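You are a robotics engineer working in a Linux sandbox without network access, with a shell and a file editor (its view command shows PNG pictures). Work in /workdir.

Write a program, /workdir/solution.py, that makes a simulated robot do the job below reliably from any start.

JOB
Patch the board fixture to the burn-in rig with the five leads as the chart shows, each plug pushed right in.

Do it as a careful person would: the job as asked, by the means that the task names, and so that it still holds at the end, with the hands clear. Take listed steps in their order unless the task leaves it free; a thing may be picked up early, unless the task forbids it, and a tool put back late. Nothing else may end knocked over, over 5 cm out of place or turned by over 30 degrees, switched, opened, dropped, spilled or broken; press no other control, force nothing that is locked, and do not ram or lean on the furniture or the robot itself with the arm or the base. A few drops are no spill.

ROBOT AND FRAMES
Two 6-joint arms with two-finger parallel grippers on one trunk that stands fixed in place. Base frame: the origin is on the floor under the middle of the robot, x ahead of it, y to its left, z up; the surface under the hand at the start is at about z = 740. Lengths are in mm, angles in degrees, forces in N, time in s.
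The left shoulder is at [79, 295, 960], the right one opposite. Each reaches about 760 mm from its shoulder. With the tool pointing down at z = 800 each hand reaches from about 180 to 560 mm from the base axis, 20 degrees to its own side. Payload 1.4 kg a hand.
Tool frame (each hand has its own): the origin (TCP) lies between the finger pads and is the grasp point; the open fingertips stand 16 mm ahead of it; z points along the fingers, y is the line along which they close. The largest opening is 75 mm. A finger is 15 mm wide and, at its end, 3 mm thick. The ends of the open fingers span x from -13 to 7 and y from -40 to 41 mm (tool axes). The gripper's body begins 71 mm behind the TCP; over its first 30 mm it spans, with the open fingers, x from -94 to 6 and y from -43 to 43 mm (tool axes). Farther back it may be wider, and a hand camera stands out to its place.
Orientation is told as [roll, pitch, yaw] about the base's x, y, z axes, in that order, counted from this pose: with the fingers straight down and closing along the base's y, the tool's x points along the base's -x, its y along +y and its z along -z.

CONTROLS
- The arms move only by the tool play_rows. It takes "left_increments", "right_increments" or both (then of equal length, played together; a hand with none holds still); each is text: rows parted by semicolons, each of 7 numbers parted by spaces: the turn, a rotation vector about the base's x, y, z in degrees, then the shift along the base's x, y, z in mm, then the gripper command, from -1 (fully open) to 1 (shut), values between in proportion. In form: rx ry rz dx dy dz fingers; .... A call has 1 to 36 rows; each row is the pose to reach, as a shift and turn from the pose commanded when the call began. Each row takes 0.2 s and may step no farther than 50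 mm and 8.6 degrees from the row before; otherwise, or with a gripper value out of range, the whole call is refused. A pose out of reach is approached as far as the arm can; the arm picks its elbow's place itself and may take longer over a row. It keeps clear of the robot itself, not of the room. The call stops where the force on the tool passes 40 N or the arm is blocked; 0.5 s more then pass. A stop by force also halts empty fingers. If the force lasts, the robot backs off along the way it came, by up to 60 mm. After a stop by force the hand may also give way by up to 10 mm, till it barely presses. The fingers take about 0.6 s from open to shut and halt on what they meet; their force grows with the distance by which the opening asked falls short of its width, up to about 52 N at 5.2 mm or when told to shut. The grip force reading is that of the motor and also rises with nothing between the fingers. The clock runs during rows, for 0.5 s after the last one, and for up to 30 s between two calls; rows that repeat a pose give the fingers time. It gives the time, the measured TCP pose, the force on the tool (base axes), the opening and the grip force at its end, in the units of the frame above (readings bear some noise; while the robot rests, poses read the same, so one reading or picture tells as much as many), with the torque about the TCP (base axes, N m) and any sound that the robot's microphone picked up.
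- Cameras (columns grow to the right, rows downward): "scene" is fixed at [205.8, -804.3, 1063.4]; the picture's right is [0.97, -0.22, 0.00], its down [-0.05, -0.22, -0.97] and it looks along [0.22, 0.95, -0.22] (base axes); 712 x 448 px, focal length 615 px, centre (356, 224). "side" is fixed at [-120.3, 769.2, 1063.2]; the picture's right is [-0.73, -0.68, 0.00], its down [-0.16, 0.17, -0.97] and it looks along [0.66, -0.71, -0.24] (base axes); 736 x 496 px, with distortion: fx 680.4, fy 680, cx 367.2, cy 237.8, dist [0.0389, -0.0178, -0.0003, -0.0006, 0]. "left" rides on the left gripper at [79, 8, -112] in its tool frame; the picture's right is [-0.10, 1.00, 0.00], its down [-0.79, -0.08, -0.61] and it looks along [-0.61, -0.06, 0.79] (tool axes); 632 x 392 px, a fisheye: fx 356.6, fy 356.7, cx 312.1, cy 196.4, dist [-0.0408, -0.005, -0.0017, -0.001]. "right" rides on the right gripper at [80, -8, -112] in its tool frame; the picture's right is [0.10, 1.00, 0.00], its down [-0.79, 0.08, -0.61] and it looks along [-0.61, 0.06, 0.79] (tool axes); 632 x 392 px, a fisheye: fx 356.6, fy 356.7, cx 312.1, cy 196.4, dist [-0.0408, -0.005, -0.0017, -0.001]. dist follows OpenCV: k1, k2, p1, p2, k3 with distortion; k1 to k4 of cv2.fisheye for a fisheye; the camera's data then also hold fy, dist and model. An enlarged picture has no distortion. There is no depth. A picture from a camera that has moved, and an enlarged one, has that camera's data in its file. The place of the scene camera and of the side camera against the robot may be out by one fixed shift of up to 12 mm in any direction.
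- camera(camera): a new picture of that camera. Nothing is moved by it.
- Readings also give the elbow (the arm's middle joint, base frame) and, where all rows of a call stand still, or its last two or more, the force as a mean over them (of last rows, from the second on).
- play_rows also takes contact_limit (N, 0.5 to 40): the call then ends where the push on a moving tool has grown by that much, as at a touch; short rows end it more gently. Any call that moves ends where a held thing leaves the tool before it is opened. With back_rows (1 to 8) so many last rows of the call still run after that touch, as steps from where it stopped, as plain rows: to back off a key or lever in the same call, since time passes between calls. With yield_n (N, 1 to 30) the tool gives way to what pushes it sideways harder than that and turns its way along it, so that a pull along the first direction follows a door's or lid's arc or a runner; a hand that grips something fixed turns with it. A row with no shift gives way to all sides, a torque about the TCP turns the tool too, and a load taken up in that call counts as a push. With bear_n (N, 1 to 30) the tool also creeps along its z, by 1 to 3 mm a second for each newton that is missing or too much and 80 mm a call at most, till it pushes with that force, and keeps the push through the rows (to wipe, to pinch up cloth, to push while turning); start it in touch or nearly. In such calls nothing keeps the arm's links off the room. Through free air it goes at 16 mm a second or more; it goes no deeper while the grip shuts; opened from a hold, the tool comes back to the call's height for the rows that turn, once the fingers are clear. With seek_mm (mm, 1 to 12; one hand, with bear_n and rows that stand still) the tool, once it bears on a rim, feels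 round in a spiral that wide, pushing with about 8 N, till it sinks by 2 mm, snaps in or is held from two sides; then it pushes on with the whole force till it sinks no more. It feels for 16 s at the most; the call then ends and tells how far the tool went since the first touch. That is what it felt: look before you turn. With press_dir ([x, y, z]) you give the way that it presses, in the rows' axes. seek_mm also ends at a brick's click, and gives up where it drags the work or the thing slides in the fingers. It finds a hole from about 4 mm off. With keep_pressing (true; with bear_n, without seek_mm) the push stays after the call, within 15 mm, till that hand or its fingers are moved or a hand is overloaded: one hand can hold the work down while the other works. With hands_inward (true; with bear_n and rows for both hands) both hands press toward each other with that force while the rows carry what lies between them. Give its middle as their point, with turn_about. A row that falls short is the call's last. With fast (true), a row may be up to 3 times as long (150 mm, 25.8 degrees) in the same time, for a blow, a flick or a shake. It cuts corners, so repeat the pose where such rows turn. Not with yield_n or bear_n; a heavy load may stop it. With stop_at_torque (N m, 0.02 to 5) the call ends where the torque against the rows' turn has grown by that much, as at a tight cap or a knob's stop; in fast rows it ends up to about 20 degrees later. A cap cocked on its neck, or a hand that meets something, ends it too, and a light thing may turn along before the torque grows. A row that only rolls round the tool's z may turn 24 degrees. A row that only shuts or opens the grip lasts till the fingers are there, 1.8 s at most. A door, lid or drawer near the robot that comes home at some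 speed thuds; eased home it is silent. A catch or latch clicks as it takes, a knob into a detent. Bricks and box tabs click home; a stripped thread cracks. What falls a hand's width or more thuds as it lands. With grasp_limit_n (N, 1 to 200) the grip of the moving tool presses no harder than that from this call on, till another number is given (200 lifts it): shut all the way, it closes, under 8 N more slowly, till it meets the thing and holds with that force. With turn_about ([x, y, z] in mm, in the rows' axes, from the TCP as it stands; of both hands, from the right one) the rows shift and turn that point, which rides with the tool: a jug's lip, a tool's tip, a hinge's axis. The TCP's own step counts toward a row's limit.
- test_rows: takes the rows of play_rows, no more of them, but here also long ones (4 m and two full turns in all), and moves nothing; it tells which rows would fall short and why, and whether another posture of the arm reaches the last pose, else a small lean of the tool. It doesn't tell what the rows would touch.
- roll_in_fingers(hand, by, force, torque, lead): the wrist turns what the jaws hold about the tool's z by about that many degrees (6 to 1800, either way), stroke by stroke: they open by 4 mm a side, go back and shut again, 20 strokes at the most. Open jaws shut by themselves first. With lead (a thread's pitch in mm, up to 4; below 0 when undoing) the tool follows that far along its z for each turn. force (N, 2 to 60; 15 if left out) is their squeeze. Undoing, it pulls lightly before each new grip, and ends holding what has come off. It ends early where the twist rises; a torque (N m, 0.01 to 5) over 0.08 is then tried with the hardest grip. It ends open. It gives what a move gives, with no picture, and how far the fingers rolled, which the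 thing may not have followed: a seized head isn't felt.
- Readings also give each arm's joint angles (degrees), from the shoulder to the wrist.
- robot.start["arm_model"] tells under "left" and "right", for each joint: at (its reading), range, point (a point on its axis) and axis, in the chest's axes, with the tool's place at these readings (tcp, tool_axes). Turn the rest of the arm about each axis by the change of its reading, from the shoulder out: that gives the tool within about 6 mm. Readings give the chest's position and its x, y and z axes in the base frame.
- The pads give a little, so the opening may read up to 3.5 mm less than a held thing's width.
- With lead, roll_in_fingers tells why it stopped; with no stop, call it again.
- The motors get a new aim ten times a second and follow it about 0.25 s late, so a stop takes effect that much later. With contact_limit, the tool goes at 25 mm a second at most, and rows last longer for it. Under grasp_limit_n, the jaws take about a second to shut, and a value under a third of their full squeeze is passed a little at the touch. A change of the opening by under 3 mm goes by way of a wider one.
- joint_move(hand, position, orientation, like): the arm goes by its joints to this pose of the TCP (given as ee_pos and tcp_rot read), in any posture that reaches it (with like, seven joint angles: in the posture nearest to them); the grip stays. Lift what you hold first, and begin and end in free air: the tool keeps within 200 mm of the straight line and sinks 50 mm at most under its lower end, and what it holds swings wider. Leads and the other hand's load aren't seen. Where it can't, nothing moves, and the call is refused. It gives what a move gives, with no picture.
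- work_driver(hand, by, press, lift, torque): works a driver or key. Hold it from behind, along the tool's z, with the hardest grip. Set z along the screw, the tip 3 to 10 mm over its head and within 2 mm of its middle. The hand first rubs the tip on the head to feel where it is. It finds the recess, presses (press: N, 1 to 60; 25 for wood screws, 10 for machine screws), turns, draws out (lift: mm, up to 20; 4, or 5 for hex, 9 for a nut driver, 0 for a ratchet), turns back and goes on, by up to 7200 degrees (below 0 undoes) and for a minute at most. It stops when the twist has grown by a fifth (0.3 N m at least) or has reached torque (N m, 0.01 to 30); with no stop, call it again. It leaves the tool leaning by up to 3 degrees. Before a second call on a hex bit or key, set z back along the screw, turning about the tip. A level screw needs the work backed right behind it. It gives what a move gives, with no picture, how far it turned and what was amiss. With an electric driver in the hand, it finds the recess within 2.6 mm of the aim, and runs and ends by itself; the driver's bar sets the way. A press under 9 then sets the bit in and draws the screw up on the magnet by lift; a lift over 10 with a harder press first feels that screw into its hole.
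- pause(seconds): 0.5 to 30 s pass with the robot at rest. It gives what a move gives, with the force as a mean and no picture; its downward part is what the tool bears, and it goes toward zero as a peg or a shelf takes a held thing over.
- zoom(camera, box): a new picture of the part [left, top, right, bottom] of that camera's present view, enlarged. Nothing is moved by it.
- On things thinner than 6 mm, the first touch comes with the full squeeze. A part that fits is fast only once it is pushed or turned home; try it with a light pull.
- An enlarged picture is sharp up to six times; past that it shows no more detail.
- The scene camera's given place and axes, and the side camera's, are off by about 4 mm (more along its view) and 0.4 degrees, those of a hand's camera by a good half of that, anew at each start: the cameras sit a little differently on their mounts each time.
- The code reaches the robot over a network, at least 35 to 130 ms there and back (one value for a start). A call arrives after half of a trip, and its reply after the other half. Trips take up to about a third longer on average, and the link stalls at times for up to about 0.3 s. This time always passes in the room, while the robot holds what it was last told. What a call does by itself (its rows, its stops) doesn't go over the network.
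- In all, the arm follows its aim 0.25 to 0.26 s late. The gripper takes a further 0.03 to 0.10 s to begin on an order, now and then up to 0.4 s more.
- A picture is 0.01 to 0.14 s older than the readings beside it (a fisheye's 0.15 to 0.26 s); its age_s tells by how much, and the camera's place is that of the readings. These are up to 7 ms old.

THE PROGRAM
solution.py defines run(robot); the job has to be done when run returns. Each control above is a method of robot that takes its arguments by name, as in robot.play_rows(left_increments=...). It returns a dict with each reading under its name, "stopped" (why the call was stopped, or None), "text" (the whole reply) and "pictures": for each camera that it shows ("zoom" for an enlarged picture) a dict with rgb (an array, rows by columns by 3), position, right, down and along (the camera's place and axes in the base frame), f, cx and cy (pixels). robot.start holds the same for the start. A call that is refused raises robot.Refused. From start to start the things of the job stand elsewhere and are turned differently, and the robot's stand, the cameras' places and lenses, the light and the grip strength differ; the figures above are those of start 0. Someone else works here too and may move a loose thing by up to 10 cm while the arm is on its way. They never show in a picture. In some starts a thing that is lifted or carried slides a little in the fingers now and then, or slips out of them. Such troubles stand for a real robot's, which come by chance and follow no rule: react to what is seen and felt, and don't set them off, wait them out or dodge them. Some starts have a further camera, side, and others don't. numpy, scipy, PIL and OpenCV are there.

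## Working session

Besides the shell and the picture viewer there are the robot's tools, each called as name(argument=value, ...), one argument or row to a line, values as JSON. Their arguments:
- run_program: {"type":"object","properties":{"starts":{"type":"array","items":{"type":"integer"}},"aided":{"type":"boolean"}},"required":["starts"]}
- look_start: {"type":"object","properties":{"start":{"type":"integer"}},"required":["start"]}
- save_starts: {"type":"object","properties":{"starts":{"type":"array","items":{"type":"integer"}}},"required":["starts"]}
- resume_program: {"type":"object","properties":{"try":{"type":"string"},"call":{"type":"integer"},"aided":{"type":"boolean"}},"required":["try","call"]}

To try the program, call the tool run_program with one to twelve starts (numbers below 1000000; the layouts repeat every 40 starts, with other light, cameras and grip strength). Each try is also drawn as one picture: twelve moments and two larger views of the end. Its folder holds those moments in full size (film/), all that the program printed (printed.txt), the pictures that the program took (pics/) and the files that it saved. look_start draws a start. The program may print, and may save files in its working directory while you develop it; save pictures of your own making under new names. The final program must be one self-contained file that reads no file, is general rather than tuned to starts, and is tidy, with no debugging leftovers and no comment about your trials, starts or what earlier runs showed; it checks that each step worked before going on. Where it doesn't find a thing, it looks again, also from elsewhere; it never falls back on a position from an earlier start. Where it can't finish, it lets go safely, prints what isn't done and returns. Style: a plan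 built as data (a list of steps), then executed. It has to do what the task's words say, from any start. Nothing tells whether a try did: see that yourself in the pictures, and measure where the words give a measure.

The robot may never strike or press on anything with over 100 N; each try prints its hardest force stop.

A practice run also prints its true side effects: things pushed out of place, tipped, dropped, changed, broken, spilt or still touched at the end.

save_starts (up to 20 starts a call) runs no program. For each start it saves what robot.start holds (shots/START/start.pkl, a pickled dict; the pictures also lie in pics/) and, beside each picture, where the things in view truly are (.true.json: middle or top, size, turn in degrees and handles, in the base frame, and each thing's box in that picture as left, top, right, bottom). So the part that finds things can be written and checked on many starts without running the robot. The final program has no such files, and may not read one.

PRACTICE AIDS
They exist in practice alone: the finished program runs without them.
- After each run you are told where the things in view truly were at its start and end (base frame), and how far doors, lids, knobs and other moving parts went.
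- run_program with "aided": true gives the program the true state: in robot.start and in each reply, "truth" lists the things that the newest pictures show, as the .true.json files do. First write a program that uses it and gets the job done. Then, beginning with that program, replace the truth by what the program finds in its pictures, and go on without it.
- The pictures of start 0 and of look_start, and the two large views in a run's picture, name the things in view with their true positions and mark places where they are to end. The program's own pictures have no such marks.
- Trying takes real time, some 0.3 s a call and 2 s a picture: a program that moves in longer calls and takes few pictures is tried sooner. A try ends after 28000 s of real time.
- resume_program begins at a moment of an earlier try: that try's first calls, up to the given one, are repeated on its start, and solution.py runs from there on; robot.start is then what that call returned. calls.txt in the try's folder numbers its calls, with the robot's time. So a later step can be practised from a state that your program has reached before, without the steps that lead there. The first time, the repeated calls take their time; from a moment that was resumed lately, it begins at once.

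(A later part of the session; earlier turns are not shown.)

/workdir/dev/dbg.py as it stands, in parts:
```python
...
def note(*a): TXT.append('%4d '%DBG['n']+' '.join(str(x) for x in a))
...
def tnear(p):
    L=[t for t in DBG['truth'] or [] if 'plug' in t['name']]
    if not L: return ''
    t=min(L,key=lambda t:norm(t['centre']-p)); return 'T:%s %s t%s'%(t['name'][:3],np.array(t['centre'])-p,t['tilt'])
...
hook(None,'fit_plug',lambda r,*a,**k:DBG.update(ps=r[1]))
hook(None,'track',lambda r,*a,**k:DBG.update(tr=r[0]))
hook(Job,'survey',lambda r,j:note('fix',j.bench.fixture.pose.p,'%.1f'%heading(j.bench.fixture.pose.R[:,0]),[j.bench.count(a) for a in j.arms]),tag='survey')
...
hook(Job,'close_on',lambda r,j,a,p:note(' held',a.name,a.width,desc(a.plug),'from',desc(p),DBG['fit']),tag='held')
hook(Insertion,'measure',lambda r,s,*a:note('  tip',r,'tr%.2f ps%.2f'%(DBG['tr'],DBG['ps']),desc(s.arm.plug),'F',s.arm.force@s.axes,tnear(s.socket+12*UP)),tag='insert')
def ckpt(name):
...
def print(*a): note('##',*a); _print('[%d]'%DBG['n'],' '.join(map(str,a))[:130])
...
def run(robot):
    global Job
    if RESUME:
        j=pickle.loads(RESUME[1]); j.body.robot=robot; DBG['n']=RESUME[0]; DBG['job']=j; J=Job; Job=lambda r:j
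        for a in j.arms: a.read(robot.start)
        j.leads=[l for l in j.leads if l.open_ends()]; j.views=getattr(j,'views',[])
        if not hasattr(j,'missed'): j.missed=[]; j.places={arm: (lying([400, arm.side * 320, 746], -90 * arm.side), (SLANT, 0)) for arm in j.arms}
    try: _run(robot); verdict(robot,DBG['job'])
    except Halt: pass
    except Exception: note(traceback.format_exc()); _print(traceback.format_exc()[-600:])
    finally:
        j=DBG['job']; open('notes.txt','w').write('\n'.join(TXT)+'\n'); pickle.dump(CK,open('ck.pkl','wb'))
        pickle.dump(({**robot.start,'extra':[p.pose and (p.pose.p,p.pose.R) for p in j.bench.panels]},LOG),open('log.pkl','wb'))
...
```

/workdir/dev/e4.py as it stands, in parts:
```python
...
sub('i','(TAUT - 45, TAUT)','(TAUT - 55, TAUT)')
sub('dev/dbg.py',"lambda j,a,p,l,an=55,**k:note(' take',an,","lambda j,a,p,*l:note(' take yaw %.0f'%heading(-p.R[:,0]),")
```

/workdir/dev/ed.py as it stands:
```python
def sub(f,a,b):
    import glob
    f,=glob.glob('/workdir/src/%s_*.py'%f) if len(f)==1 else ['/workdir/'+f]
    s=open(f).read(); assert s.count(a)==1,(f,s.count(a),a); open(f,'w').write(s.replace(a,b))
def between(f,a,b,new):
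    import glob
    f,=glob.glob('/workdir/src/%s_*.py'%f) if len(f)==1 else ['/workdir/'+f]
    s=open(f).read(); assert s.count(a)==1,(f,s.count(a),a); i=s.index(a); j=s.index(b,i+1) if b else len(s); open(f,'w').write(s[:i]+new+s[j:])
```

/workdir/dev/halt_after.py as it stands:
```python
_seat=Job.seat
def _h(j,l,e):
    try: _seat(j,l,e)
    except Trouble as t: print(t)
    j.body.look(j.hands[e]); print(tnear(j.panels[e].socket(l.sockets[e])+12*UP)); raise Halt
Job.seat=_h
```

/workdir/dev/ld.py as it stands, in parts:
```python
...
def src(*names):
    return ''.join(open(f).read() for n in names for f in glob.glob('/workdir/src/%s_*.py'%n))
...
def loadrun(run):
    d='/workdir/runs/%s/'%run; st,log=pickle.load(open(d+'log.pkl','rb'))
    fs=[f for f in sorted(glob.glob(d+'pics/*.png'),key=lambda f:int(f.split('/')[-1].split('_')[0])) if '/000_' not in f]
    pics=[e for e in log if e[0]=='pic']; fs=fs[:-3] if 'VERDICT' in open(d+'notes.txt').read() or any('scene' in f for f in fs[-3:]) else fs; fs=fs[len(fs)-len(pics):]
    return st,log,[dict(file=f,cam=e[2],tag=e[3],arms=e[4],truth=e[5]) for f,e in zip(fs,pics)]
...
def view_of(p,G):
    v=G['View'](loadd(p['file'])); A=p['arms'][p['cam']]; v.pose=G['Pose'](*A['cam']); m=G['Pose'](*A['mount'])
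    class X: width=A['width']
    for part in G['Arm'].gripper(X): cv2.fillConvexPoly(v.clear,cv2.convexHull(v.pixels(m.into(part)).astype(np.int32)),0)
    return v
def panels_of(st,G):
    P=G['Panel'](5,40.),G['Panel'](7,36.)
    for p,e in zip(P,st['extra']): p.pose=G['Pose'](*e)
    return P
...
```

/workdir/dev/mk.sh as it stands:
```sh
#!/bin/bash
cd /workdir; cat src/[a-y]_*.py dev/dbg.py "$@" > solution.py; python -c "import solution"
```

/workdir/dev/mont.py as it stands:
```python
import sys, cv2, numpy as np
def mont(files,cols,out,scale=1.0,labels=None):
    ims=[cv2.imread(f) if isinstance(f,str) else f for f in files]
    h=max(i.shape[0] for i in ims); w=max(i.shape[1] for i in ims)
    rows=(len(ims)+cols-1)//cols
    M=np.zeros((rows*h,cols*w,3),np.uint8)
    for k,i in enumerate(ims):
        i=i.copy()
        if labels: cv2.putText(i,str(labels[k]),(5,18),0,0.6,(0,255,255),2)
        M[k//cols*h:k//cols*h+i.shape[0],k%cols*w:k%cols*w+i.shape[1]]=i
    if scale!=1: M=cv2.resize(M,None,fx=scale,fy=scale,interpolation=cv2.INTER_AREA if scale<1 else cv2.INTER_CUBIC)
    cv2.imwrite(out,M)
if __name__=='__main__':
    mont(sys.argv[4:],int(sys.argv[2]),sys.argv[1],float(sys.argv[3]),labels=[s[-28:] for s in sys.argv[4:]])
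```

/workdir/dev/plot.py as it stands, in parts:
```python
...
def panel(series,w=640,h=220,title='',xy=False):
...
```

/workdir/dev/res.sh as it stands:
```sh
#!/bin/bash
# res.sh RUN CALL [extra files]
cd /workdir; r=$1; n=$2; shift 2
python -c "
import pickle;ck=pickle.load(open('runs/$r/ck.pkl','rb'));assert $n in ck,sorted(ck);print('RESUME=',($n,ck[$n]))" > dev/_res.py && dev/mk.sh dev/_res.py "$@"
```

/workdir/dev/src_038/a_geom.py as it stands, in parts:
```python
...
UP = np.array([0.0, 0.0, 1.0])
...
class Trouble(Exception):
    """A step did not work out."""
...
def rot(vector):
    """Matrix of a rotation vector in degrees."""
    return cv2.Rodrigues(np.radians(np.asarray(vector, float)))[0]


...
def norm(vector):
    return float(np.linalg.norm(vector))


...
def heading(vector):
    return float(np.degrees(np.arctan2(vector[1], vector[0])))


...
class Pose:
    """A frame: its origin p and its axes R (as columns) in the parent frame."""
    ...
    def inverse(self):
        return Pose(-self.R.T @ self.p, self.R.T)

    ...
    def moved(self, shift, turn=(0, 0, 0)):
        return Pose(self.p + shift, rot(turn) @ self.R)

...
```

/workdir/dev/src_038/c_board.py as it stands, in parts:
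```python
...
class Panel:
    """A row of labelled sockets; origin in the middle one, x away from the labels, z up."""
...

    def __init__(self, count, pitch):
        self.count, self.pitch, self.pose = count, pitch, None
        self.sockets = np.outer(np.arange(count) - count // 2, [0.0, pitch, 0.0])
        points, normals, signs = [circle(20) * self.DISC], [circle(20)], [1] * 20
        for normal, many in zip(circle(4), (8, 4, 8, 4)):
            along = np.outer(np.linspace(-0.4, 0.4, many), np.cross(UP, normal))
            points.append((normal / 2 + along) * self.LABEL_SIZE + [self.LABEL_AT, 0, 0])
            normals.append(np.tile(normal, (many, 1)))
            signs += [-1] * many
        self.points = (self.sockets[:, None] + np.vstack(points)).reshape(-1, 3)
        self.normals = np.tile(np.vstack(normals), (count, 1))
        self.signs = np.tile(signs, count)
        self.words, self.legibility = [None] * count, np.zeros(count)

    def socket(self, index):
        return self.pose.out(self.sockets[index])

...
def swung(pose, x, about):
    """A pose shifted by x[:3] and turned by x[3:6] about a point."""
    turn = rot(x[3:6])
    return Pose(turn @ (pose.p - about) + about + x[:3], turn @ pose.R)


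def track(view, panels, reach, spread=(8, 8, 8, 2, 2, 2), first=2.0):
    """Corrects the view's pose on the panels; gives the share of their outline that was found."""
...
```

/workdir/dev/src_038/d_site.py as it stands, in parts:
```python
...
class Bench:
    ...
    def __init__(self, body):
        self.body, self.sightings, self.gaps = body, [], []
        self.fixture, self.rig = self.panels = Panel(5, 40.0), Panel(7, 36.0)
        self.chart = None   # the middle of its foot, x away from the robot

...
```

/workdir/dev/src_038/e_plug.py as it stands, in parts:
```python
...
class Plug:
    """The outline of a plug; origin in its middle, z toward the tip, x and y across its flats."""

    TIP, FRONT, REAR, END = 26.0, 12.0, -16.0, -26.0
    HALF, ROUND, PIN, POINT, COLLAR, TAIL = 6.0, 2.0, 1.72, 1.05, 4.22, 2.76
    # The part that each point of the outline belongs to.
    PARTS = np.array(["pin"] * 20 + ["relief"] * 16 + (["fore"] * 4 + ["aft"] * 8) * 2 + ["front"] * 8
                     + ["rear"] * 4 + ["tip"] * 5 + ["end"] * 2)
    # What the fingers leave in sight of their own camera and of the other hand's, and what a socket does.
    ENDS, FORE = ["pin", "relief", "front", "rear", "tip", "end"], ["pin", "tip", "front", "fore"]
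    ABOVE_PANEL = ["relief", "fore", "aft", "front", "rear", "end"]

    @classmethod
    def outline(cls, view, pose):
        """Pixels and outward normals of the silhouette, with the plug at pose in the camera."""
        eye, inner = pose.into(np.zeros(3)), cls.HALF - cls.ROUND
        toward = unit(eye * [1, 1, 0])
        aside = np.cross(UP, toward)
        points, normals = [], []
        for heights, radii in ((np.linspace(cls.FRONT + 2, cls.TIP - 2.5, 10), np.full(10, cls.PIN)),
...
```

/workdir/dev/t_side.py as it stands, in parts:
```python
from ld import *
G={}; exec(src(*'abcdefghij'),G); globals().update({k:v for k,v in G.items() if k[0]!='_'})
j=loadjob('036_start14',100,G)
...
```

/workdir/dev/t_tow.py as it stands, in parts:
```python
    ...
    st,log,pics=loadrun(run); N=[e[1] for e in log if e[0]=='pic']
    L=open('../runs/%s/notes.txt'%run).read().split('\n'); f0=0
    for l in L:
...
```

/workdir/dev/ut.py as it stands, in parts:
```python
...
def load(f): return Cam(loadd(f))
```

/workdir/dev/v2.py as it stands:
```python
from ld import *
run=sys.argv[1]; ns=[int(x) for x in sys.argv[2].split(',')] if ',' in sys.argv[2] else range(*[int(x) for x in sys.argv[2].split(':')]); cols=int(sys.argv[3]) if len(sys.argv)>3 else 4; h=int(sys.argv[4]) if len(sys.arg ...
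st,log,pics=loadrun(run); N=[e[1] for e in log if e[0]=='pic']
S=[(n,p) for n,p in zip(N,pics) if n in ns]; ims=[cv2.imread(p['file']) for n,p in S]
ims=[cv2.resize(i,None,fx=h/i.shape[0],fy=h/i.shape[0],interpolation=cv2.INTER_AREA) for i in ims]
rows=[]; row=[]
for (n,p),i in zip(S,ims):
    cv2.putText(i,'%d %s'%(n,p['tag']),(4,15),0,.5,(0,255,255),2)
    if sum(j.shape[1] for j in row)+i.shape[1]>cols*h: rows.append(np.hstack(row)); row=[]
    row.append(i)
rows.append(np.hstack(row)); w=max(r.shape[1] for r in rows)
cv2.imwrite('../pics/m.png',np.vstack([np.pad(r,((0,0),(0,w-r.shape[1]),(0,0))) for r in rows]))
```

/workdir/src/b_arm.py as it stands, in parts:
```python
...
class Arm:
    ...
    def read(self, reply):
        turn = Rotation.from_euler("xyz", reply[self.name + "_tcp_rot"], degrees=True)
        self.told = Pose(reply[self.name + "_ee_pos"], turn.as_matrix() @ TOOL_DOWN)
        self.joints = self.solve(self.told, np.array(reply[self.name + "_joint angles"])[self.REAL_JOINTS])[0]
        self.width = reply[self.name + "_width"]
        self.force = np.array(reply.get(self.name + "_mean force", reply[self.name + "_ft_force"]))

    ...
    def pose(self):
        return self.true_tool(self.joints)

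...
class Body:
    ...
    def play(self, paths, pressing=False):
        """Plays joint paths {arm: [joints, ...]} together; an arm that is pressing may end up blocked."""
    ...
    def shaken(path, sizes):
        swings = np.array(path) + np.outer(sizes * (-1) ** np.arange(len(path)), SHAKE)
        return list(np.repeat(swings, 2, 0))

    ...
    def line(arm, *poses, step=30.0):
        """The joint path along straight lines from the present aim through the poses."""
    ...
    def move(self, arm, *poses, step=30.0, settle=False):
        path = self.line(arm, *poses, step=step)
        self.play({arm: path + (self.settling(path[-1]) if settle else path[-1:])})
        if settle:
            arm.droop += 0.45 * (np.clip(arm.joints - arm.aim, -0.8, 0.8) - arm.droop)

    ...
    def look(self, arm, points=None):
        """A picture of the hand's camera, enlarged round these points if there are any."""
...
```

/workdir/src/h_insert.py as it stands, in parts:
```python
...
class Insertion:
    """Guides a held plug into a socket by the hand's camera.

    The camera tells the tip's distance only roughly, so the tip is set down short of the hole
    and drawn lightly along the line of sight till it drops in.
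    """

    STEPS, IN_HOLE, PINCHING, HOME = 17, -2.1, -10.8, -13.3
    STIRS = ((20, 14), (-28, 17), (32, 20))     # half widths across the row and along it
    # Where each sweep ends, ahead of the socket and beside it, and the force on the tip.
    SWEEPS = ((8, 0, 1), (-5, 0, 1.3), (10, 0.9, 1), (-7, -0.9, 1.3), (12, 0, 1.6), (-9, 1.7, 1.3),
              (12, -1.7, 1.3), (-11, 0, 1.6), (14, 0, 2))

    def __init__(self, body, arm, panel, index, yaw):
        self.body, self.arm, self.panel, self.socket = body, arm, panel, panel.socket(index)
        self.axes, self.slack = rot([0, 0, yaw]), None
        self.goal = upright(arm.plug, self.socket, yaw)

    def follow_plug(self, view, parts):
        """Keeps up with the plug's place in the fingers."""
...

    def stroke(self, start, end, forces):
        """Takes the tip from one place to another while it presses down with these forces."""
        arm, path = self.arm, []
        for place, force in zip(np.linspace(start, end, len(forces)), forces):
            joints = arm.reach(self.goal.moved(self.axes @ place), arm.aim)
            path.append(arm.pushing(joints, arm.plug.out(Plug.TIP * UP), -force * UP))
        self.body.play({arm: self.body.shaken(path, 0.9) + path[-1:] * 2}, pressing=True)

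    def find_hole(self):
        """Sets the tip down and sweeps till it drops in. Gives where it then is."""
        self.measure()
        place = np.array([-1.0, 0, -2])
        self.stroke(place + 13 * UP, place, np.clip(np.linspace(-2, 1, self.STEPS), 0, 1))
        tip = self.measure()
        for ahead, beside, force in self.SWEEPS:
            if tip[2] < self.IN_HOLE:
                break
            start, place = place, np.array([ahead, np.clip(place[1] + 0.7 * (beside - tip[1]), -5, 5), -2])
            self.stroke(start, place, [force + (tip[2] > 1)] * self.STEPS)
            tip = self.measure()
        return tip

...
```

resume_program(
  try="039_start8",
  call=221,
  aided=true,
)

```text
start 8: the program ran to its end; ended at 799 s after 80 calls; force stops 0; side effects: patch blue lead a is still touched; picture: runs/040_start8/film.png
truly, at the start (base frame, mm): red lead middle [457.0, -336.0, 743.0]; red plug middle [473.0, -233.0, 746.0], turned -35.0 degrees; red plug middle [429.0, -236.0, 746.0], turned -28.0 degrees; black lead middle [667.0, 357.0, 743.0]; black plug middle [642.0, 254.0, 746.0], turned -156.0 degrees; black plug middle [606.0, 278.0, 746.0], turned -115.0 degrees; yellow lead middle [341.0, 340.0, 743.0]; yellow plug middle [397.0, 254.0, 746.0], turned -45.0 degrees; yellow plug middle [356.0, 238.0, 746.0], turned -73.0 degrees; blue lead middle [475.0, 340.0, 743.0]; blue plug middle [481.0, 237.0, 746.0], turned -92.0 degrees; blue plug middle [438.0, 244.0, 746.0], turned -126.0 degrees; white lead middle [546.0, -316.0, 743.0]; white plug middle [584.0, -220.0, 746.0], turned -68.0 degrees; white plug middle [540.0, -213.0, 746.0], turned -64.0 degrees
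truly, at the end (base frame, mm): red lead middle [457.0, -336.0, 743.0]; red plug middle [473.0, -233.0, 746.0], turned -35.0 degrees; red plug middle [429.0, -236.0, 746.0], turned -28.0 degrees; black lead middle [667.0, 357.0, 743.0]; black plug middle [642.0, 254.0, 746.0], turned -156.0 degrees; black plug middle [606.0, 278.0, 746.0], turned -115.0 degrees; yellow lead middle [496.0, 2.0, 879.0]; yellow plug middle [555.0, -16.0, 808.0], turned 135.0 degrees; yellow plug middle [453.0, 60.0, 784.0], turned -132.0 degrees; blue lead middle [508.0, -54.0, 872.0]; blue plug middle [408.0, -40.0, 844.0], turned -159.0 degrees; blue plug middle [555.0, 20.0, 808.0], turned 136.0 degrees; white lead middle [517.0, -15.0, 830.0]; white plug middle [453.0, -20.0, 784.0], turned 21.0 degrees; white plug middle [555.0, -88.0, 808.0], turned -46.0 degrees; patch chart middle [741.0, -34.0, 873.0], turned -94.0 degrees
[301] T:blu [ -3.9 -14.7   0.1] t1
```

```bash
cd /workdir/dev; cut -c1-150 ../runs/040_start8/notes.txt | tail -n +6; python - <<'E'
from ld import *
st,log,pics=loadrun('040_start8'); N=[e[1] for e in log if e[0]=='pic']; print(N)
E
python v2.py 040_start8 226:302 8 200
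```

```text
 221 CONNECT_RIG blue
 223  standing 16 [ 366.    97.1 1007.9] [ 2.7 10.  -9.9] tilt [-3.6 -0.7] sh0.88 sc0.79 T:blu [ -6.  -22.1  11.1] t3
 223  side left [-0.6 -0.3 14.6] a54 s-1 r0 seen [55.8] sh0.88 sc0.79 pin [-1.1  1. ] T:blu [ -3.3 -12.    1.2] t3
 224  standing 16 [ 370.7  -80.3 1016.5] [3.7 0.4 1.6] tilt [-0.4 -1.2] sh0.95 sc0.89 T:blu [-10.7  -7.7  -0.5] t1
 224  side right [ 0.7  0.1 15.6] a55 s-0 r0 seen [55.] sh0.95 sc0.89 pin [-0.8 -1.2] T:blu [-7.1 -7.3  1.1] t1
 227   tip [-2.9 -6.  14.8] tr0.72 ps0.78 [-0.6  0.1 14.6] a54 s0 r0 F [-0.4  0.   1. ] T:blu [ -9.9 -16.7  29.1] t3
 229   tip [-1.9 -0.7 -0.1] tr0.66 ps0.73 [-0.7  0.1 14.7] a54 s0 r0 F [-0.4 -0.6  0.7] T:blu [ -5.9 -12.7  14.1] t2
 231   tip [ 2.7 -0.3 -3.6] tr0.68 ps0.71 [-0.7  0.1 14.7] a54 s0 r0 F [-3.9 -1.6  1.8] T:blu [ -2.9 -15.7  11.1] t3
 233   tip [ 0.8  0.3 -9.6] tr0.67 ps0.77 [-0.1  0.2 14.4] a54 s0 r0 F [-2.1  0.6  8.3] T:blu [ -2.9 -14.7   5.1] t2
 235   tip [  1.8  -0.1 -11.1] tr0.66 ps0.87 [-1.1  0.  15. ] a54 s0 r0 F [-4.3 -0.4 11.2] T:blu [ -2.9 -14.7   3.1] t2
 237   tip [  1.   -2.3 -13.8] tr0.29 ps0.63 [-1.7 -0.1 15.3] a54 s-0 r0 F [-3.8 -0.7 13.5] T:blu [ -2.9 -14.7   2.1] t2
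 238   STOP stopped in row 22 (left hand): the arm was blocked; the commanded pose is now the measured one [('heard', 'snap')]
 239   STOP stopped in row 13 (left hand): the arm was blocked; the commanded pose is now the measured one []
 241   tip [ 12.   -2.1 -12.9] tr0.54 ps0.60 [-1.8  0.1 15.8] a54 s0 r0 F [-3.4  0.1  4.8] T:blu [ -2.9 -14.7   2.1] t1
 242   STOP None [('heard', 'pop')]
 243   tip [ 72.1  10.8 140.2] tr0.00 ps0.87 [-1.4  0.  15.8] a54 s-0 r0 F [ 1.1  0.6 -1. ] T:yel [ -3.9 -50.7   0.1] t0
 247   tip [-0.3 -3.   8.2] tr0.43 ps0.76 [-1.   0.1 15.4] a54 s0 r0 F [-0.4 -0.1  0.4] T:blu [-12.9  -8.7  22.1] t2
 249   tip [-12.2  -2.6  -0.8] tr0.64 ps0.75 [-0.5  0.1 14.5] a54 s-0 r0 F [-1.1 -0.6  2.4] T:blu [-14.9  -6.7  14.1] t3
 251   tip [ 2.6 -0.3 -3.6] tr0.69 ps0.82 [-0.6  0.2 14.5] a54 s0 r0 F [-1.2 -0.6  1.5] T:blu [ -2.9 -15.7  11.1] t2
 253   tip [ 1.1  0.1 -9.4] tr0.69 ps0.77 [-0.6  0.1 14.6] a54 s0 r0 F [-3.2 -1.3  9. ] T:blu [ -2.9 -14.7   4.1] t2
 255   tip [  0.7  -0.1 -11.1] tr0.64 ps0.80 [-0.1  0.1 14.2] a54 s0 r0 F [-3.3 -0.5 10.2] T:blu [ -2.9 -14.7   3.1] t2
 257   tip [  0.4   0.1 -11.5] tr0.68 ps0.80 [ 0.   0.1 14. ] a54 s-0 r0 F [-5.4 -1.  14.2] T:blu [ -2.9 -14.7   3.1] t2
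 258   STOP stopped in row 22 (left hand): the arm was blocked; the commanded pose is now the measured one []
 259   tip [  6.6  -1.3 -12.4] tr0.53 ps0.77 [-0.4  0.1 14.3] a54 s0 r-0 F [-3.5  0.1  4.9] T:blu [ -2.9 -14.7   2.1] t2
 261   tip [ 2.5 -0.4  1.8] tr0.69 ps0.85 [-0.7  0.1 14.6] a54 s0 r-0 F [ 1.3  0.4 -1.7] T:blu [ -3.9 -14.7  15.1] t3
 265   tip [-4.6 -2.9  2.3] tr0.70 ps0.73 [-0.8  0.1 14.6] a54 s0 r-0 F [ 1.8  0.6 -1.2] T:blu [ -9.9 -11.7  17.1] t3
 267   tip [-3.1 -1.2 -0.7] tr0.71 ps0.73 [-0.6  0.  14.5] a54 s-0 r-0 F [-0.9 -0.4  0.8] T:blu [ -7.9 -11.7  14.1] t2
 269   tip [ 2.3 -0.2 -2.4] tr0.65 ps0.73 [-0.5  0.1 14.3] a54 s0 r-0 F [-1.6 -0.2  0.1] T:blu [ -2.9 -15.7  12.1] t2
 271   tip [ 0.7 -0.1 -9.9] tr0.65 ps0.83 [ 0.2  0.2 13.9] a54 s0 r-0 F [-3.4 -0.2  8.6] T:blu [ -2.9 -14.7   5.1] t2
 273   tip [  0.5   0.1 -11.8] tr0.64 ps0.77 [ 0.1  0.2 13.9] a54 s0 r-0 F [-3.5 -0.4 11.4] T:blu [ -2.9 -14.7   3.1] t2
 275   tip [  1.4  -0.1 -12.2] tr0.61 ps0.67 [-0.7  0.1 14.6] a54 s0 r-0 F [-3.4 -0.9 14.5] T:blu [ -2.9 -14.7   2.1] t2
 276   STOP stopped in row 22 (left hand): the arm was blocked; the commanded pose is now the measured one []
 277   tip [ 4.4  0.5 -7.2] tr0.48 ps0.70 [-1.   0.  14.9] a54 s-0 r-0 F [-2.9  0.   4.2] T:blu [ -2.9 -14.7   2.1] t1
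 278   STOP stopped in row 25 (left hand): the arm was blocked; the commanded pose is now the measured one []
 279   tip [  1.9  -0.  -12. ] tr0.64 ps0.73 [-1.1  0.  14.9] a55 s-0 r-1 F [-1.3  0.8  4.5] T:blu [ -2.9 -14.7   2.1] t2
 281   tip [ 0.2 -0.8  5.5] tr0.71 ps0.73 [-0.9  0.1 14.8] a54 s-0 r-1 F [-0.  -0.4 -2.5] T:blu [ -4.9 -14.7  20.1] t2
 285   tip [-2.  -1.5 12.7] tr0.68 ps0.87 [-0.7  0.1 14.6] a55 s0 r-2 F [-1.  -0.8  0.6] T:blu [ -6.9 -12.7  27.1] t2
 287   tip [-5.  -2.7 -0.3] tr0.63 ps0.69 [-0.1  0.1 14. ] a55 s0 r-2 F [ 0.6 -0.7  2.3] T:blu [ -8.9 -12.7  14.1] t2
 289   tip [ 1.5  0.1 -3.9] tr0.60 ps0.80 [-0.6  0.1 14.5] a55 s0 r-2 F [-4.7 -0.9  2.7] T:blu [ -2.9 -15.7  10.1] t3
 291   tip [ 1.4  0.3 -9.4] tr0.60 ps0.97 [-0.7  0.2 14.5] a55 s0 r-2 F [-3.  -0.5 10.9] T:blu [ -2.9 -14.7   4.1] t2
 292   STOP None [('heard', 'snap')]
 295   tip [  1.9  -0.1 -14. ] tr0.62 ps0.90 [-0.7  0.1 14.7] a55 s0 r-2 F [-3.2  0.   5.7] T:blu [ -2.9 -14.7   0.1] t2
 301 ## T:blu [ -3.9 -14.7   0.1] t1
[223, 224, 227, 229, 231, 233, 235, 237, 241, 243, 247, 249, 251, 253, 255, 257, 259, 261, 265, 267, 269, 271, 273, 275, 277, 279, 281, 285, 287, 289, 291, 295, 301]
```

View /workdir/pics/m.png

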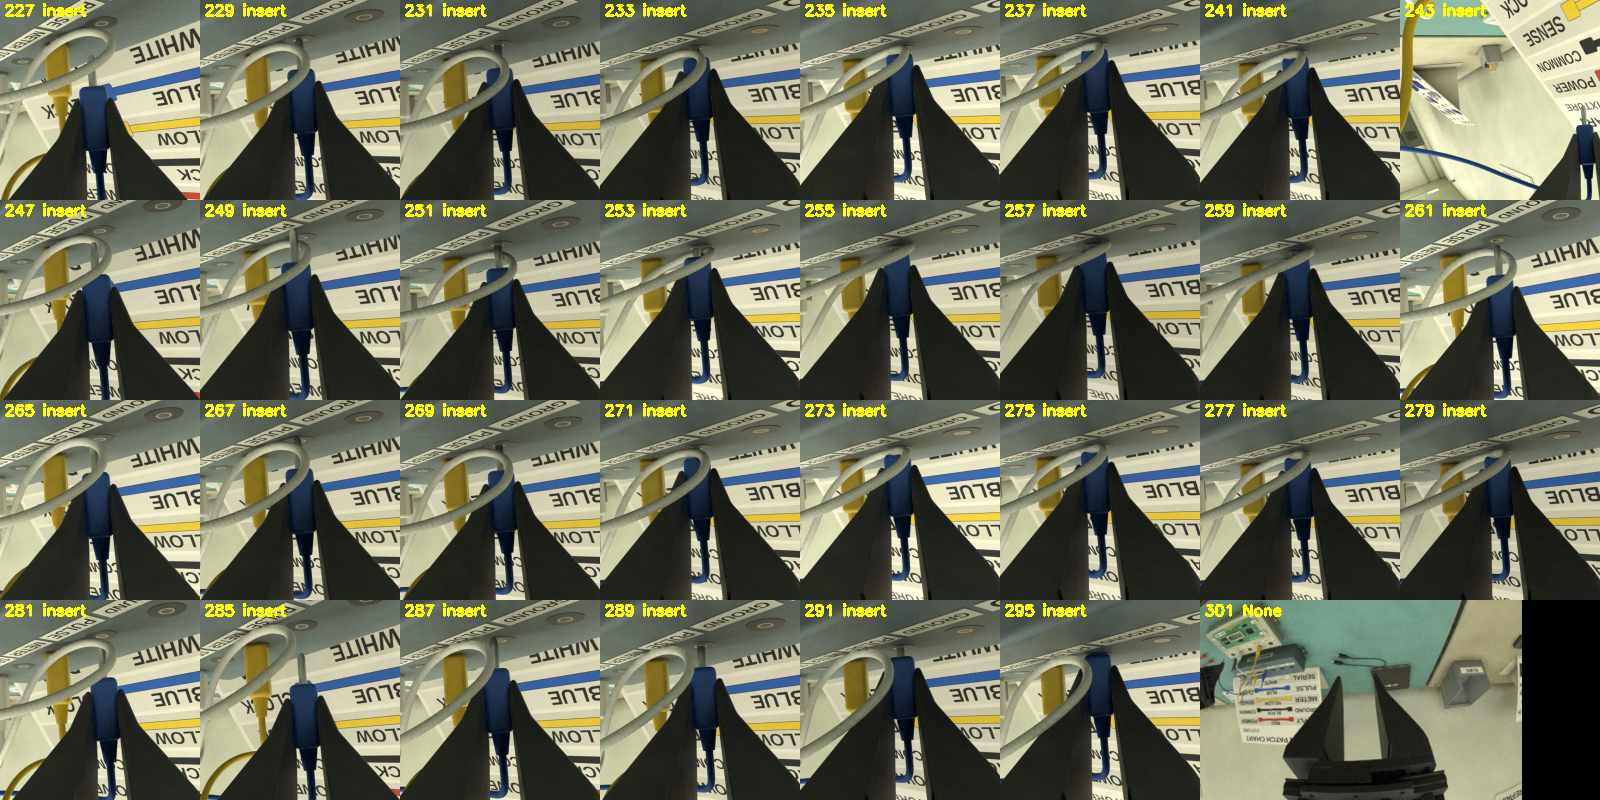

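```bash
cd /workdir/dev; cat > t_depth.py <<'E'
from ld import *
import re,os
G={}; exec(src(*'abcdefgh'),G); globals().update({k:v for k,v in G.items() if k[0]!='_'})
if os.environ.get('X'): exec(open(os.environ['X']).read())
out=[]
for run in sys.argv[1:]:
    st,log,pics=loadrun(run); N=[e[1] for e in log if e[0]=='pic']; P=panels_of(st,G)
    L=open('../runs/%s/notes.txt'%run).read().split('\n'); ins=None; rows=[]
    for l in L:
        if re.match(r' *\d+ CONNECT',l): ins=None; panel=P['RIG' in l]; inh=False; snapped=False
        if 'snap' in l: snapped=True
        m=re.match(r' *(\d+) +tip \[(.*?)\] tr(\S+) ps(\S+).*F \[(.*?)\]',l)
        if not m: continue
        n=int(m[1]); old=np.array(m[2].split(),float); p=pics[N.index(n)]; A=p['arms'][p['cam']]
        if ins is None:
            class arm: pass
            arm.plug=Pose(*A['plug']); arm.mount=Pose(*A['mount']); arm.width=A['width']; arm.misses=0; arm.side=1
            tool=Pose(*A['tool']); k=min(range(panel.count),key=lambda k:norm((panel.socket(k)-(tool@arm.plug).p)[:2]))
            class body: look=staticmethod(lambda *a:V)
            ins=Insertion(body,arm,panel,k,heading(tool.R[:,2]))
        V=view_of(p,G); V.pose=V.pose; arm.pose=Pose(*A['tool'])
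        T=[t for t in p['truth'] if 'plug' in t['name']]; t=min(T,key=lambda t:norm(t['centre']-ins.socket-12*UP)) if T else None
        tz=t['centre'][2]-(808 if panel.count==7 else 783.6)-14 if t else np.nan
        try: tip=MEAS(ins,inh)
        except Trouble as e: print(run,n,e); continue
        if inh: out.append((run,n,snapped,float(m[5].split()[2]),tz,old[2],float(m[3]),*tip,ins.share))
        inh=inh or old[2]<-2.1
pickle.dump(out,open('/tmp/depth_%s.pkl'%sys.argv[1],'wb'))
E
cat > xa.py <<'E'
def measure(self, in_hole=False):
    arm = self.arm
    view = self.body.look(arm)
    told = view.pose
    self.follow_plug(view, ["relief", "front", "rear", "end"] if in_hole else Plug.ENDS)
    held = arm.mount.inverse() @ arm.plug
    guess = told @ (self.slack or Pose())
    starts = [(guess, 3), (guess, 10)]
    spread = (4, 4, 4, 0.5, 0.5, 0.5)
    if in_hole:
        miss = (guess @ held).out(Plug.TIP * UP) - self.socket
        starts = [(guess.moved(depth * UP - miss), 1) for depth in (-14, -12, -10, -8, -5)]
        spread = (1, 2, 1, 0.7, 0.5, 0.5)
    best = (0, guess)
    for view.pose, reach in starts:
        share = track(view, [self.panel], reach, spread, first=1.0 if in_hole else 2.0)[0]
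        if share > best[0]: best = share, view.pose
        if share > 0.5 and not in_hole: break
    self.share = best[0]
    if best[0] > 0.5: self.slack = told.inverse() @ best[1]
    if not self.slack: raise Trouble('no')
    return ((told @ self.slack @ held).out(Plug.TIP * UP) - self.socket) @ self.axes
MEAS=measure
E
cat > t_depth2.py <<'E'
import pickle,glob,numpy as np
o=sum((pickle.load(open(f,'rb')) for f in glob.glob('/tmp/depth_*.pkl')),[]); A=np.array([r[2:] for r in o],float)
for name,sel in (('home',(A[:,0]>0)&(A[:,2]<-13)),('other',~((A[:,0]>0)&(A[:,2]<-13)))):
    B=A[sel]; print(name,len(B),'old err',np.nanpercentile(B[:,3]-B[:,2],[0,5,50,95,100]).round(1),'new err',np.nanpercentile(B[:,7]-B[:,2],[0,5,50,95,100]).round(1),'new',np.percentile(B[:,7],[0,5,50,95,100]).round(1),'tr',np.percentile(B[:,8],[0,5,50]).round(2))
for r in o:
    if abs(r[9]-r[4])>1.1 or r[10]<0.52 or (r[2] and r[9]>-13.7): print(*r[:3],'F%.0f true %.1f old %.1f tr%.2f new [%.1f %.1f %.1f] tr%.2f'%r[3:])
E
rm -f /tmp/depth_*; export OMP_NUM_THREADS=1; time (X=xa.py python t_depth.py 039_start8 039_start15 036_start26 & X=xa.py python t_depth.py 039_start40 039_start66 036_start6; wait); python t_depth2.py
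```

```text
home 63 old err [-4.8 -3.7 -0.6  2.2  3.8] new err [-4.6 -3.8 -0.6  0.6  0.8] new [-18.5 -17.4 -14.4 -13.4 -13.2] tr [0.26 0.41 0.61]
other 106 old err [-5.  -2.7 -0.4  0.3  4.8] new err [-4.8 -1.5 -0.3  0.5  4.5] new [-12.6 -12.3 -10.   -8.7  -4.1] tr [0.26 0.58 0.68]
039_start8 96 True F2 true -14.0 old -13.8 tr0.69 new [0.5 0.5 -13.6] tr0.66
039_start8 111 True F10 true -13.6 old -14.4 tr0.57 new [-2.5 -0.9 -16.7] tr0.44
039_start8 315 True F2 true -12.0 old -12.0 tr0.69 new [0.3 0.1 -12.0] tr0.68
039_start8 318 True F3 true -12.0 old -12.1 tr0.69 new [0.8 -0.0 -12.1] tr0.70
039_start15 107 True F3 true -14.0 old -13.8 tr0.64 new [0.4 -0.3 -13.6] tr0.65
039_start15 196 True F12 true -13.6 old -16.2 tr0.43 new [-2.1 0.6 -16.1] tr0.48
039_start15 267 False F9 true -9.6 old -11.2 tr0.73 new [0.5 0.2 -11.1] tr0.76
039_start15 390 False F9 true -9.0 old -11.3 tr0.18 new [-0.5 -0.7 -11.3] tr0.48
039_start15 393 True F12 true -14.0 old -18.4 tr0.44 new [-3.3 0.3 -18.5] tr0.43
039_start15 407 False F10 true -9.6 old -10.5 tr0.68 new [-1.1 0.0 -10.8] tr0.68
039_start15 656 True F4 true -11.6 old -12.6 tr0.64 new [-0.7 0.5 -12.6] tr0.65
036_start26 113 True F3 true -14.0 old -10.2 tr0.32 new [0.3 0.3 -13.3] tr0.64
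036_start26 116 True F3 true -14.0 old -10.7 tr0.45 new [0.7 0.3 -13.3] tr0.59
036_start26 119 True F4 true -14.0 old -11.2 tr0.48 new [0.3 0.2 -13.2] tr0.57
036_start26 122 True F2 true -14.0 old -11.6 tr0.41 new [0.7 0.4 -13.2] tr0.63
036_start26 236 True F3 true -13.6 old -15.0 tr0.70 new [-1.6 0.3 -15.1] tr0.66
036_start26 463 False F8 true -8.6 old -9.9 tr0.67 new [-0.1 0.1 -10.1] tr0.68
039_start40 293 False F10 true -9.6 old -11.8 tr0.33 new [-0.6 0.2 -11.7] tr0.37
039_start40 296 True F12 true -13.6 old -17.3 tr0.31 new [-3.4 0.8 -17.5] tr0.26
039_start40 370 True F13 true -13.6 old -16.2 tr0.49 new [-1.5 0.2 -16.3] tr0.47
039_start40 466 True F14 true -13.6 old -15.3 tr0.33 new [-0.8 0.0 -15.2] tr0.37
039_start40 612 False F7 true -9.6 old -11.2 tr0.66 new [0.4 -0.0 -11.1] tr0.71
039_start66 267 True F12 true -13.6 old -17.7 tr0.36 new [-3.3 2.7 -17.8] tr0.36
039_start66 411 False F8 true -8.6 old -10.1 tr0.75 new [-1.2 -0.4 -10.2] tr0.62
039_start66 516 True F11 true -13.6 old -14.2 tr0.71 new [-4.7 1.7 -18.2] tr0.44
036_start6 183 True F5 true -14.0 old -13.7 tr0.66 new [0.7 -0.3 -13.5] tr0.66
036_start6 223 False F8 true -7.6 old -10.9 tr0.17 new [-6.6 -1.8 -10.6] tr0.27
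036_start6 225 False F8 true -7.6 old -12.6 tr0.12 new [-8.2 -2.5 -12.4] tr0.26
036_start6 227 False F10 true -8.6 old -3.8 tr0.64 new [-0.1 -0.4 -4.1] tr0.68
036_start6 295 True F11 true -13.6 old -16.8 tr0.26 new [-2.9 -2.3 -16.9] tr0.41
036_start6 359 False F10 true -9.6 old -11.1 tr0.73 new [0.3 0.1 -11.1] tr0.76
real	0m26.068s
user	0m41.297s
sys	0m4.390s
```

```bash
cd /workdir/dev; python - <<'E'
from ed import *
between('h','''    STEPS, IN_HOLE,''','''    # Where each sweep''','''    STEPS, IN_HOLE, PINCHING, HOME = 17, -2.1, -10.6, -13.0
    # The pin's way for raking a cable aside: toward the other row of sockets, and along its own.
    RAKE = np.array([[-24, 0], [-8, 8], [0, 13], [20, 13], [40, 30], [20, 13], [0, 13], [-2, 4]])
''')
sub('h','''        self.axes, self.slack = rot([0, 0, yaw]), None
''','''        self.axes, self.slack, self.tracked = rot([0, 0, yaw]), None, False
''')
between('h','''    def measure(''','''    def stroke(''','''    def measure(self, in_hole=False):
        """Where the tip is from the socket's mouth: ahead, beside and above. Renews the goal."""
        arm, beside = self.arm, 45 * self.axes[:, 1]
        view = self.body.look(arm, [(arm.pose @ arm.plug).out(-36 * UP), self.socket - 8 * UP,
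                                    self.socket + beside, self.socket - beside])
        self.follow_plug(view, Plug.IN_SOCKET if in_hole else Plug.ENDS)
        told, held = view.pose, arm.mount.inverse() @ arm.plug
        guess = told @ (self.slack or Pose())
        starts, fits = [(guess, 3), (guess, 10)], []
        if in_hole:
            miss = (guess @ held).out(Plug.TIP * UP) - self.socket
            starts[1:] = [(guess.moved(depth * UP - miss), 1) for depth in (-14, -11, -8)]
        for view.pose, reach in starts:
            share = track(view, [self.panel], reach, (reach + 1, 4, reach + 1, 0.5, 0.5, 0.5), min(reach, 2))[0]
            fits.append((share, told.inverse() @ view.pose))
            if share > 0.5 and not in_hole:
                break
        share, slack = max(fits, key=lambda fit: fit[0])
        self.tracked = share > 0.5
        if self.tracked:
            self.slack = slack
        if not self.slack:
            raise Trouble("the socket is not in sight")
        plug = told @ self.slack @ held
        miss = plug.out(Plug.TIP * UP) - self.socket
        self.goal = swung(arm.pose, np.r_[-miss, np.degrees(np.cross(plug.R[:, 2], -UP))],
                          (arm.pose @ arm.plug).out(Plug.TIP * UP))
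        return miss @ self.axes

''')
between('h','''    def find_hole(''',None,'''    def approach(self, place):
        self.body.move(self.arm, *(self.goal.moved(self.axes @ place + z * UP) for z in (45, 16)), settle=True)
        self.measure()

    def rake(self, side):
        """Comes down outside any loop of cable that lies round the socket, and pushes it aside with the pin."""
        way = self.panel.inward * np.c_[self.RAKE * [1, side], np.zeros(len(self.RAKE))] @ self.panel.pose.R.T @ self.axes
        self.approach(way[0])
        way = [way[0] + 16 * UP, *(way + 3 * UP)]
        path = self.body.line(self.arm, *(self.goal.moved(self.axes @ place) for place in way), step=5)
        self.body.play({self.arm: self.body.shaken(path, 0.9)}, pressing=True)
        return way[-1]

    def find_hole(self, start):
        """Sets the tip down and sweeps till it drops in. Gives where it then is."""
        place = np.array([-1.0, 0, -2])
        self.stroke(start, place, np.clip(np.linspace(-2, 1, self.STEPS), 0, 1))
        tip = self.measure()
        for ahead, beside, force in self.SWEEPS:
            if tip[2] < self.IN_HOLE:
                break
            start, place = place, np.array([ahead, np.clip(place[1] + 0.7 * (beside - tip[1]), -5, 5), -2])
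            self.stroke(start, place, [force + (tip[2] > 1)] * self.STEPS)
            tip = self.measure()
        return tip

    def push_home(self, tip, wary):
        """Pushes ever harder till the plug snaps in, and tells whether it is right down.

        A wary push ends early where a cable may lie between the plug and the panel.
        """
        for force in (6, 8, 11, 14, 18, 22):
            home = [*tip[:2], -16]
            self.stroke(tip, home, [force] * 10)
            if "snap" in self.body.heard:
                self.stroke(home, home, [force + 3] * 4)
                break
            tip = self.measure(in_hole=True)
            if tip[2] > 2 * self.IN_HOLE or wary and force > 8 and tip[2] < self.PINCHING:
                break
        self.stroke(home, home, [2] * 6)
        depth = self.measure(in_hole=True)[2]
        return depth < self.HOME if self.tracked else "snap" in self.body.heard and force < 14

    def run(self):
        for side, wary in ((0, True), (-self.arm.side, True), (self.arm.side, False)):
            self.body.heard = ""
            if side:
                tip = self.find_hole(self.rake(side))
            else:
                self.approach(np.zeros(3))
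                tip = self.find_hole(np.array([-1.0, 0, 11]))
            if tip[2] < self.IN_HOLE and self.push_home(tip, wary):
                return
            self.stroke(tip * [1, 1, 0], tip * [1, 1, 0] + 20 * UP, np.linspace(0, -2 - 12 * ("snap" in self.body.heard), 8))
        self.arm.misses += 1
        raise Trouble("the plug did not go in")


''')
sub('e','''    ABOVE_PANEL = ["relief", "fore", "aft", "front", "rear", "end"]
''','''    IN_SOCKET = ["relief", "front", "rear", "end"]
    ABOVE_PANEL = IN_SOCKET + ["fore", "aft"]
''')
sub('c','''    def __init__(self, count, pitch):
        self.count, self.pitch, self.pose = count, pitch, None
''','''    def __init__(self, count, pitch, inward):
        self.count, self.pose, self.inward = count, None, inward    # the sign of x toward the other panel
''')
sub('d','Panel(5, 40.0), Panel(7, 36.0)','Panel(5, 40.0, 1), Panel(7, 36.0, -1)')
sub('dev/ld.py',"G['Panel'](5,40.),G['Panel'](7,36.)","G['Panel'](5,40.,1),G['Panel'](7,36.,-1)")
sub('dev/dbg.py',"j.views=getattr(j,'views',[])","j.views=getattr(j,'views',[]); j.bench.fixture.inward,j.bench.rig.inward=1,-1")
sub('dev/dbg.py',"lambda r,s,*a:note('  tip',r,'tr%.2f ps%.2f'%(DBG['tr'],DBG['ps'])","lambda r,s,*a,**k:note('  tip',r,'tr%.2f ps%.2f'%(DBG.pop('trm',0),DBG['ps'])")
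sub('dev/dbg.py',"DBG.update(tr=r[0]))","DBG.update(tr=r[0],trm=max(r[0],DBG.get('trm',0))))")
sub('dev/dbg.py',"tnear(s.socket+12*UP)),tag='insert')","tnear(s.socket+12*UP)),before=lambda *a,**k:DBG.pop('trm',0),tag='insert')\nhook(Insertion,'rake',before=lambda s,side:note(' RAKE',side))")
E
grep -n "pitch" ../src/*.py | grep -v "swing\|wrap(pitch"; ./res.sh 039_start8 221 dev/halt_after.py
```

```text
../src/c_board.py:78:    def __init__(self, count, pitch, inward):
../src/c_board.py:80:        self.sockets = np.outer(np.arange(count) - count // 2, [0.0, pitch, 0.0])
```

```bash
cd /workdir/dev; python - <<'E'
from ed import *
sub('h','(-self.arm.side, True), (self.arm.side, False)','(self.arm.side, True), (-self.arm.side, False)')
E
./res.sh 039_start8 221 dev/halt_after.py
```

```text
(no output)
```

resume_program(
  try="039_start8",
  call=221,
  aided=true,
)

```text
start 8: the program ran to its end; ended at 732 s after 58 calls; force stops 0; side effects: patch blue lead a is still touched; picture: runs/041_start8/film.png
truly, at the start (base frame, mm): red lead middle [457.0, -336.0, 743.0]; red plug middle [473.0, -233.0, 746.0], turned -35.0 degrees; red plug middle [429.0, -236.0, 746.0], turned -28.0 degrees; black lead middle [667.0, 357.0, 743.0]; black plug middle [642.0, 254.0, 746.0], turned -156.0 degrees; black plug middle [606.0, 278.0, 746.0], turned -115.0 degrees; yellow lead middle [341.0, 340.0, 743.0]; yellow plug middle [397.0, 254.0, 746.0], turned -45.0 degrees; yellow plug middle [356.0, 238.0, 746.0], turned -73.0 degrees; blue lead middle [475.0, 340.0, 743.0]; blue plug middle [481.0, 237.0, 746.0], turned -92.0 degrees; blue plug middle [438.0, 244.0, 746.0], turned -126.0 degrees; white lead middle [546.0, -316.0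, 743.0]; white plug middle [584.0, -220.0, 746.0], turned -68.0 degrees; white plug middle [540.0, -213.0, 746.0], turned -64.0 degrees
truly, at the end (base frame, mm): red lead middle [457.0, -336.0, 743.0]; red plug middle [473.0, -233.0, 746.0], turned -35.0 degrees; red plug middle [429.0, -236.0, 746.0], turned -28.0 degrees; black lead middle [667.0, 357.0, 743.0]; black plug middle [642.0, 254.0, 746.0], turned -156.0 degrees; black plug middle [606.0, 278.0, 746.0], turned -115.0 degrees; yellow lead middle [495.0, 2.0, 879.0]; yellow plug middle [555.0, -16.0, 808.0], turned 135.0 degrees; yellow plug middle [453.0, 60.0, 784.0], turned -132.0 degrees; blue lead middle [509.0, -53.0, 875.0]; blue plug middle [407.0, -39.0, 843.0], turned -159.0 degrees; blue plug middle [555.0, 20.0, 809.0], turned 137.0 degrees; white lead middle [519.0, -14.0, 829.0]; white plug middle [453.0, -20.0, 784.0], turned 21.0 degrees; white plug middle [555.0, -88.0, 808.0], turned -46.0 degrees; patch chart middle [741.0, -34.0, 873.0], turned -94.0 degrees
[279] T:blu [ -3.9 -14.7   1.1] t1
```

```bash
cd /workdir/dev; ./res.sh 039_start15 503 dev/halt_after.py
```

```text
(no output)
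```

resume_program(
  try="039_start15",
  call=503,
  aided=true,
)

```text
start 15: the program ran to its end; ended at 1301 s after 21 calls; force stops 0; side effects: none; picture: runs/042_start15/film.png
truly, at the start (base frame, mm): red lead middle [376.0, -405.0, 743.0]; red plug middle [434.0, -320.0, 746.0], turned -61.0 degrees; red plug middle [393.0, -303.0, 746.0], turned -54.0 degrees; black lead middle [592.0, 217.0, 743.0]; black plug middle [587.0, 113.0, 746.0], turned -108.0 degrees; black plug middle [545.0, 125.0, 746.0], turned -99.0 degrees; yellow lead middle [326.0, 199.0, 743.0]; yellow plug middle [377.0, 109.0, 746.0], turned -48.0 degrees; yellow plug middle [335.0, 96.0, 746.0], turned -76.0 degrees; blue lead middle [478.0, 224.0, 743.0]; blue plug middle [480.0, 120.0, 746.0], turned -95.0 degrees; blue plug middle [436.0, 129.0, 746.0], turned -128.0 degrees; white lead middle [558.0, -426.0, 743.0]; white plug middle [542.0, -323.0, 746.0], turned -38.0 degrees; white plug middle [501.0, -339.0, 746.0], turned -34.0 degrees
truly, at the end (base frame, mm): red lead middle [497.0, 47.0, 877.0]; red plug middle [555.0, 28.0, 808.0], turned 46.0 degrees; red plug middle [453.0, 0.0, 784.0], turned -20.0 degrees; black lead middle [505.0, -41.0, 883.0]; black plug middle [555.0, -44.0, 808.0], turned -134.0 degrees; black plug middle [453.0, -80.0, 784.0], turned 159.0 degrees; yellow lead middle [491.0, -97.0, 817.0]; yellow plug middle [453.0, -40.0, 784.0], turned 158.0 degrees; yellow plug middle [555.0, -116.0, 808.0], turned -171.0 degrees; blue lead middle [519.0, -140.0, 841.0]; blue plug middle [555.0, -80.0, 808.0], turned -133.0 degrees; blue plug middle [453.0, -160.0, 784.0], turned 159.0 degrees; white lead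 middle [541.0, -111.0, 842.0]; white plug middle [453.0, -120.0, 784.0], turned -21.0 degrees; white plug middle [555.0, -188.0, 808.0], turned 46.0 degrees
[524] T:whi [-8.4  6.9  1. ] t1
```

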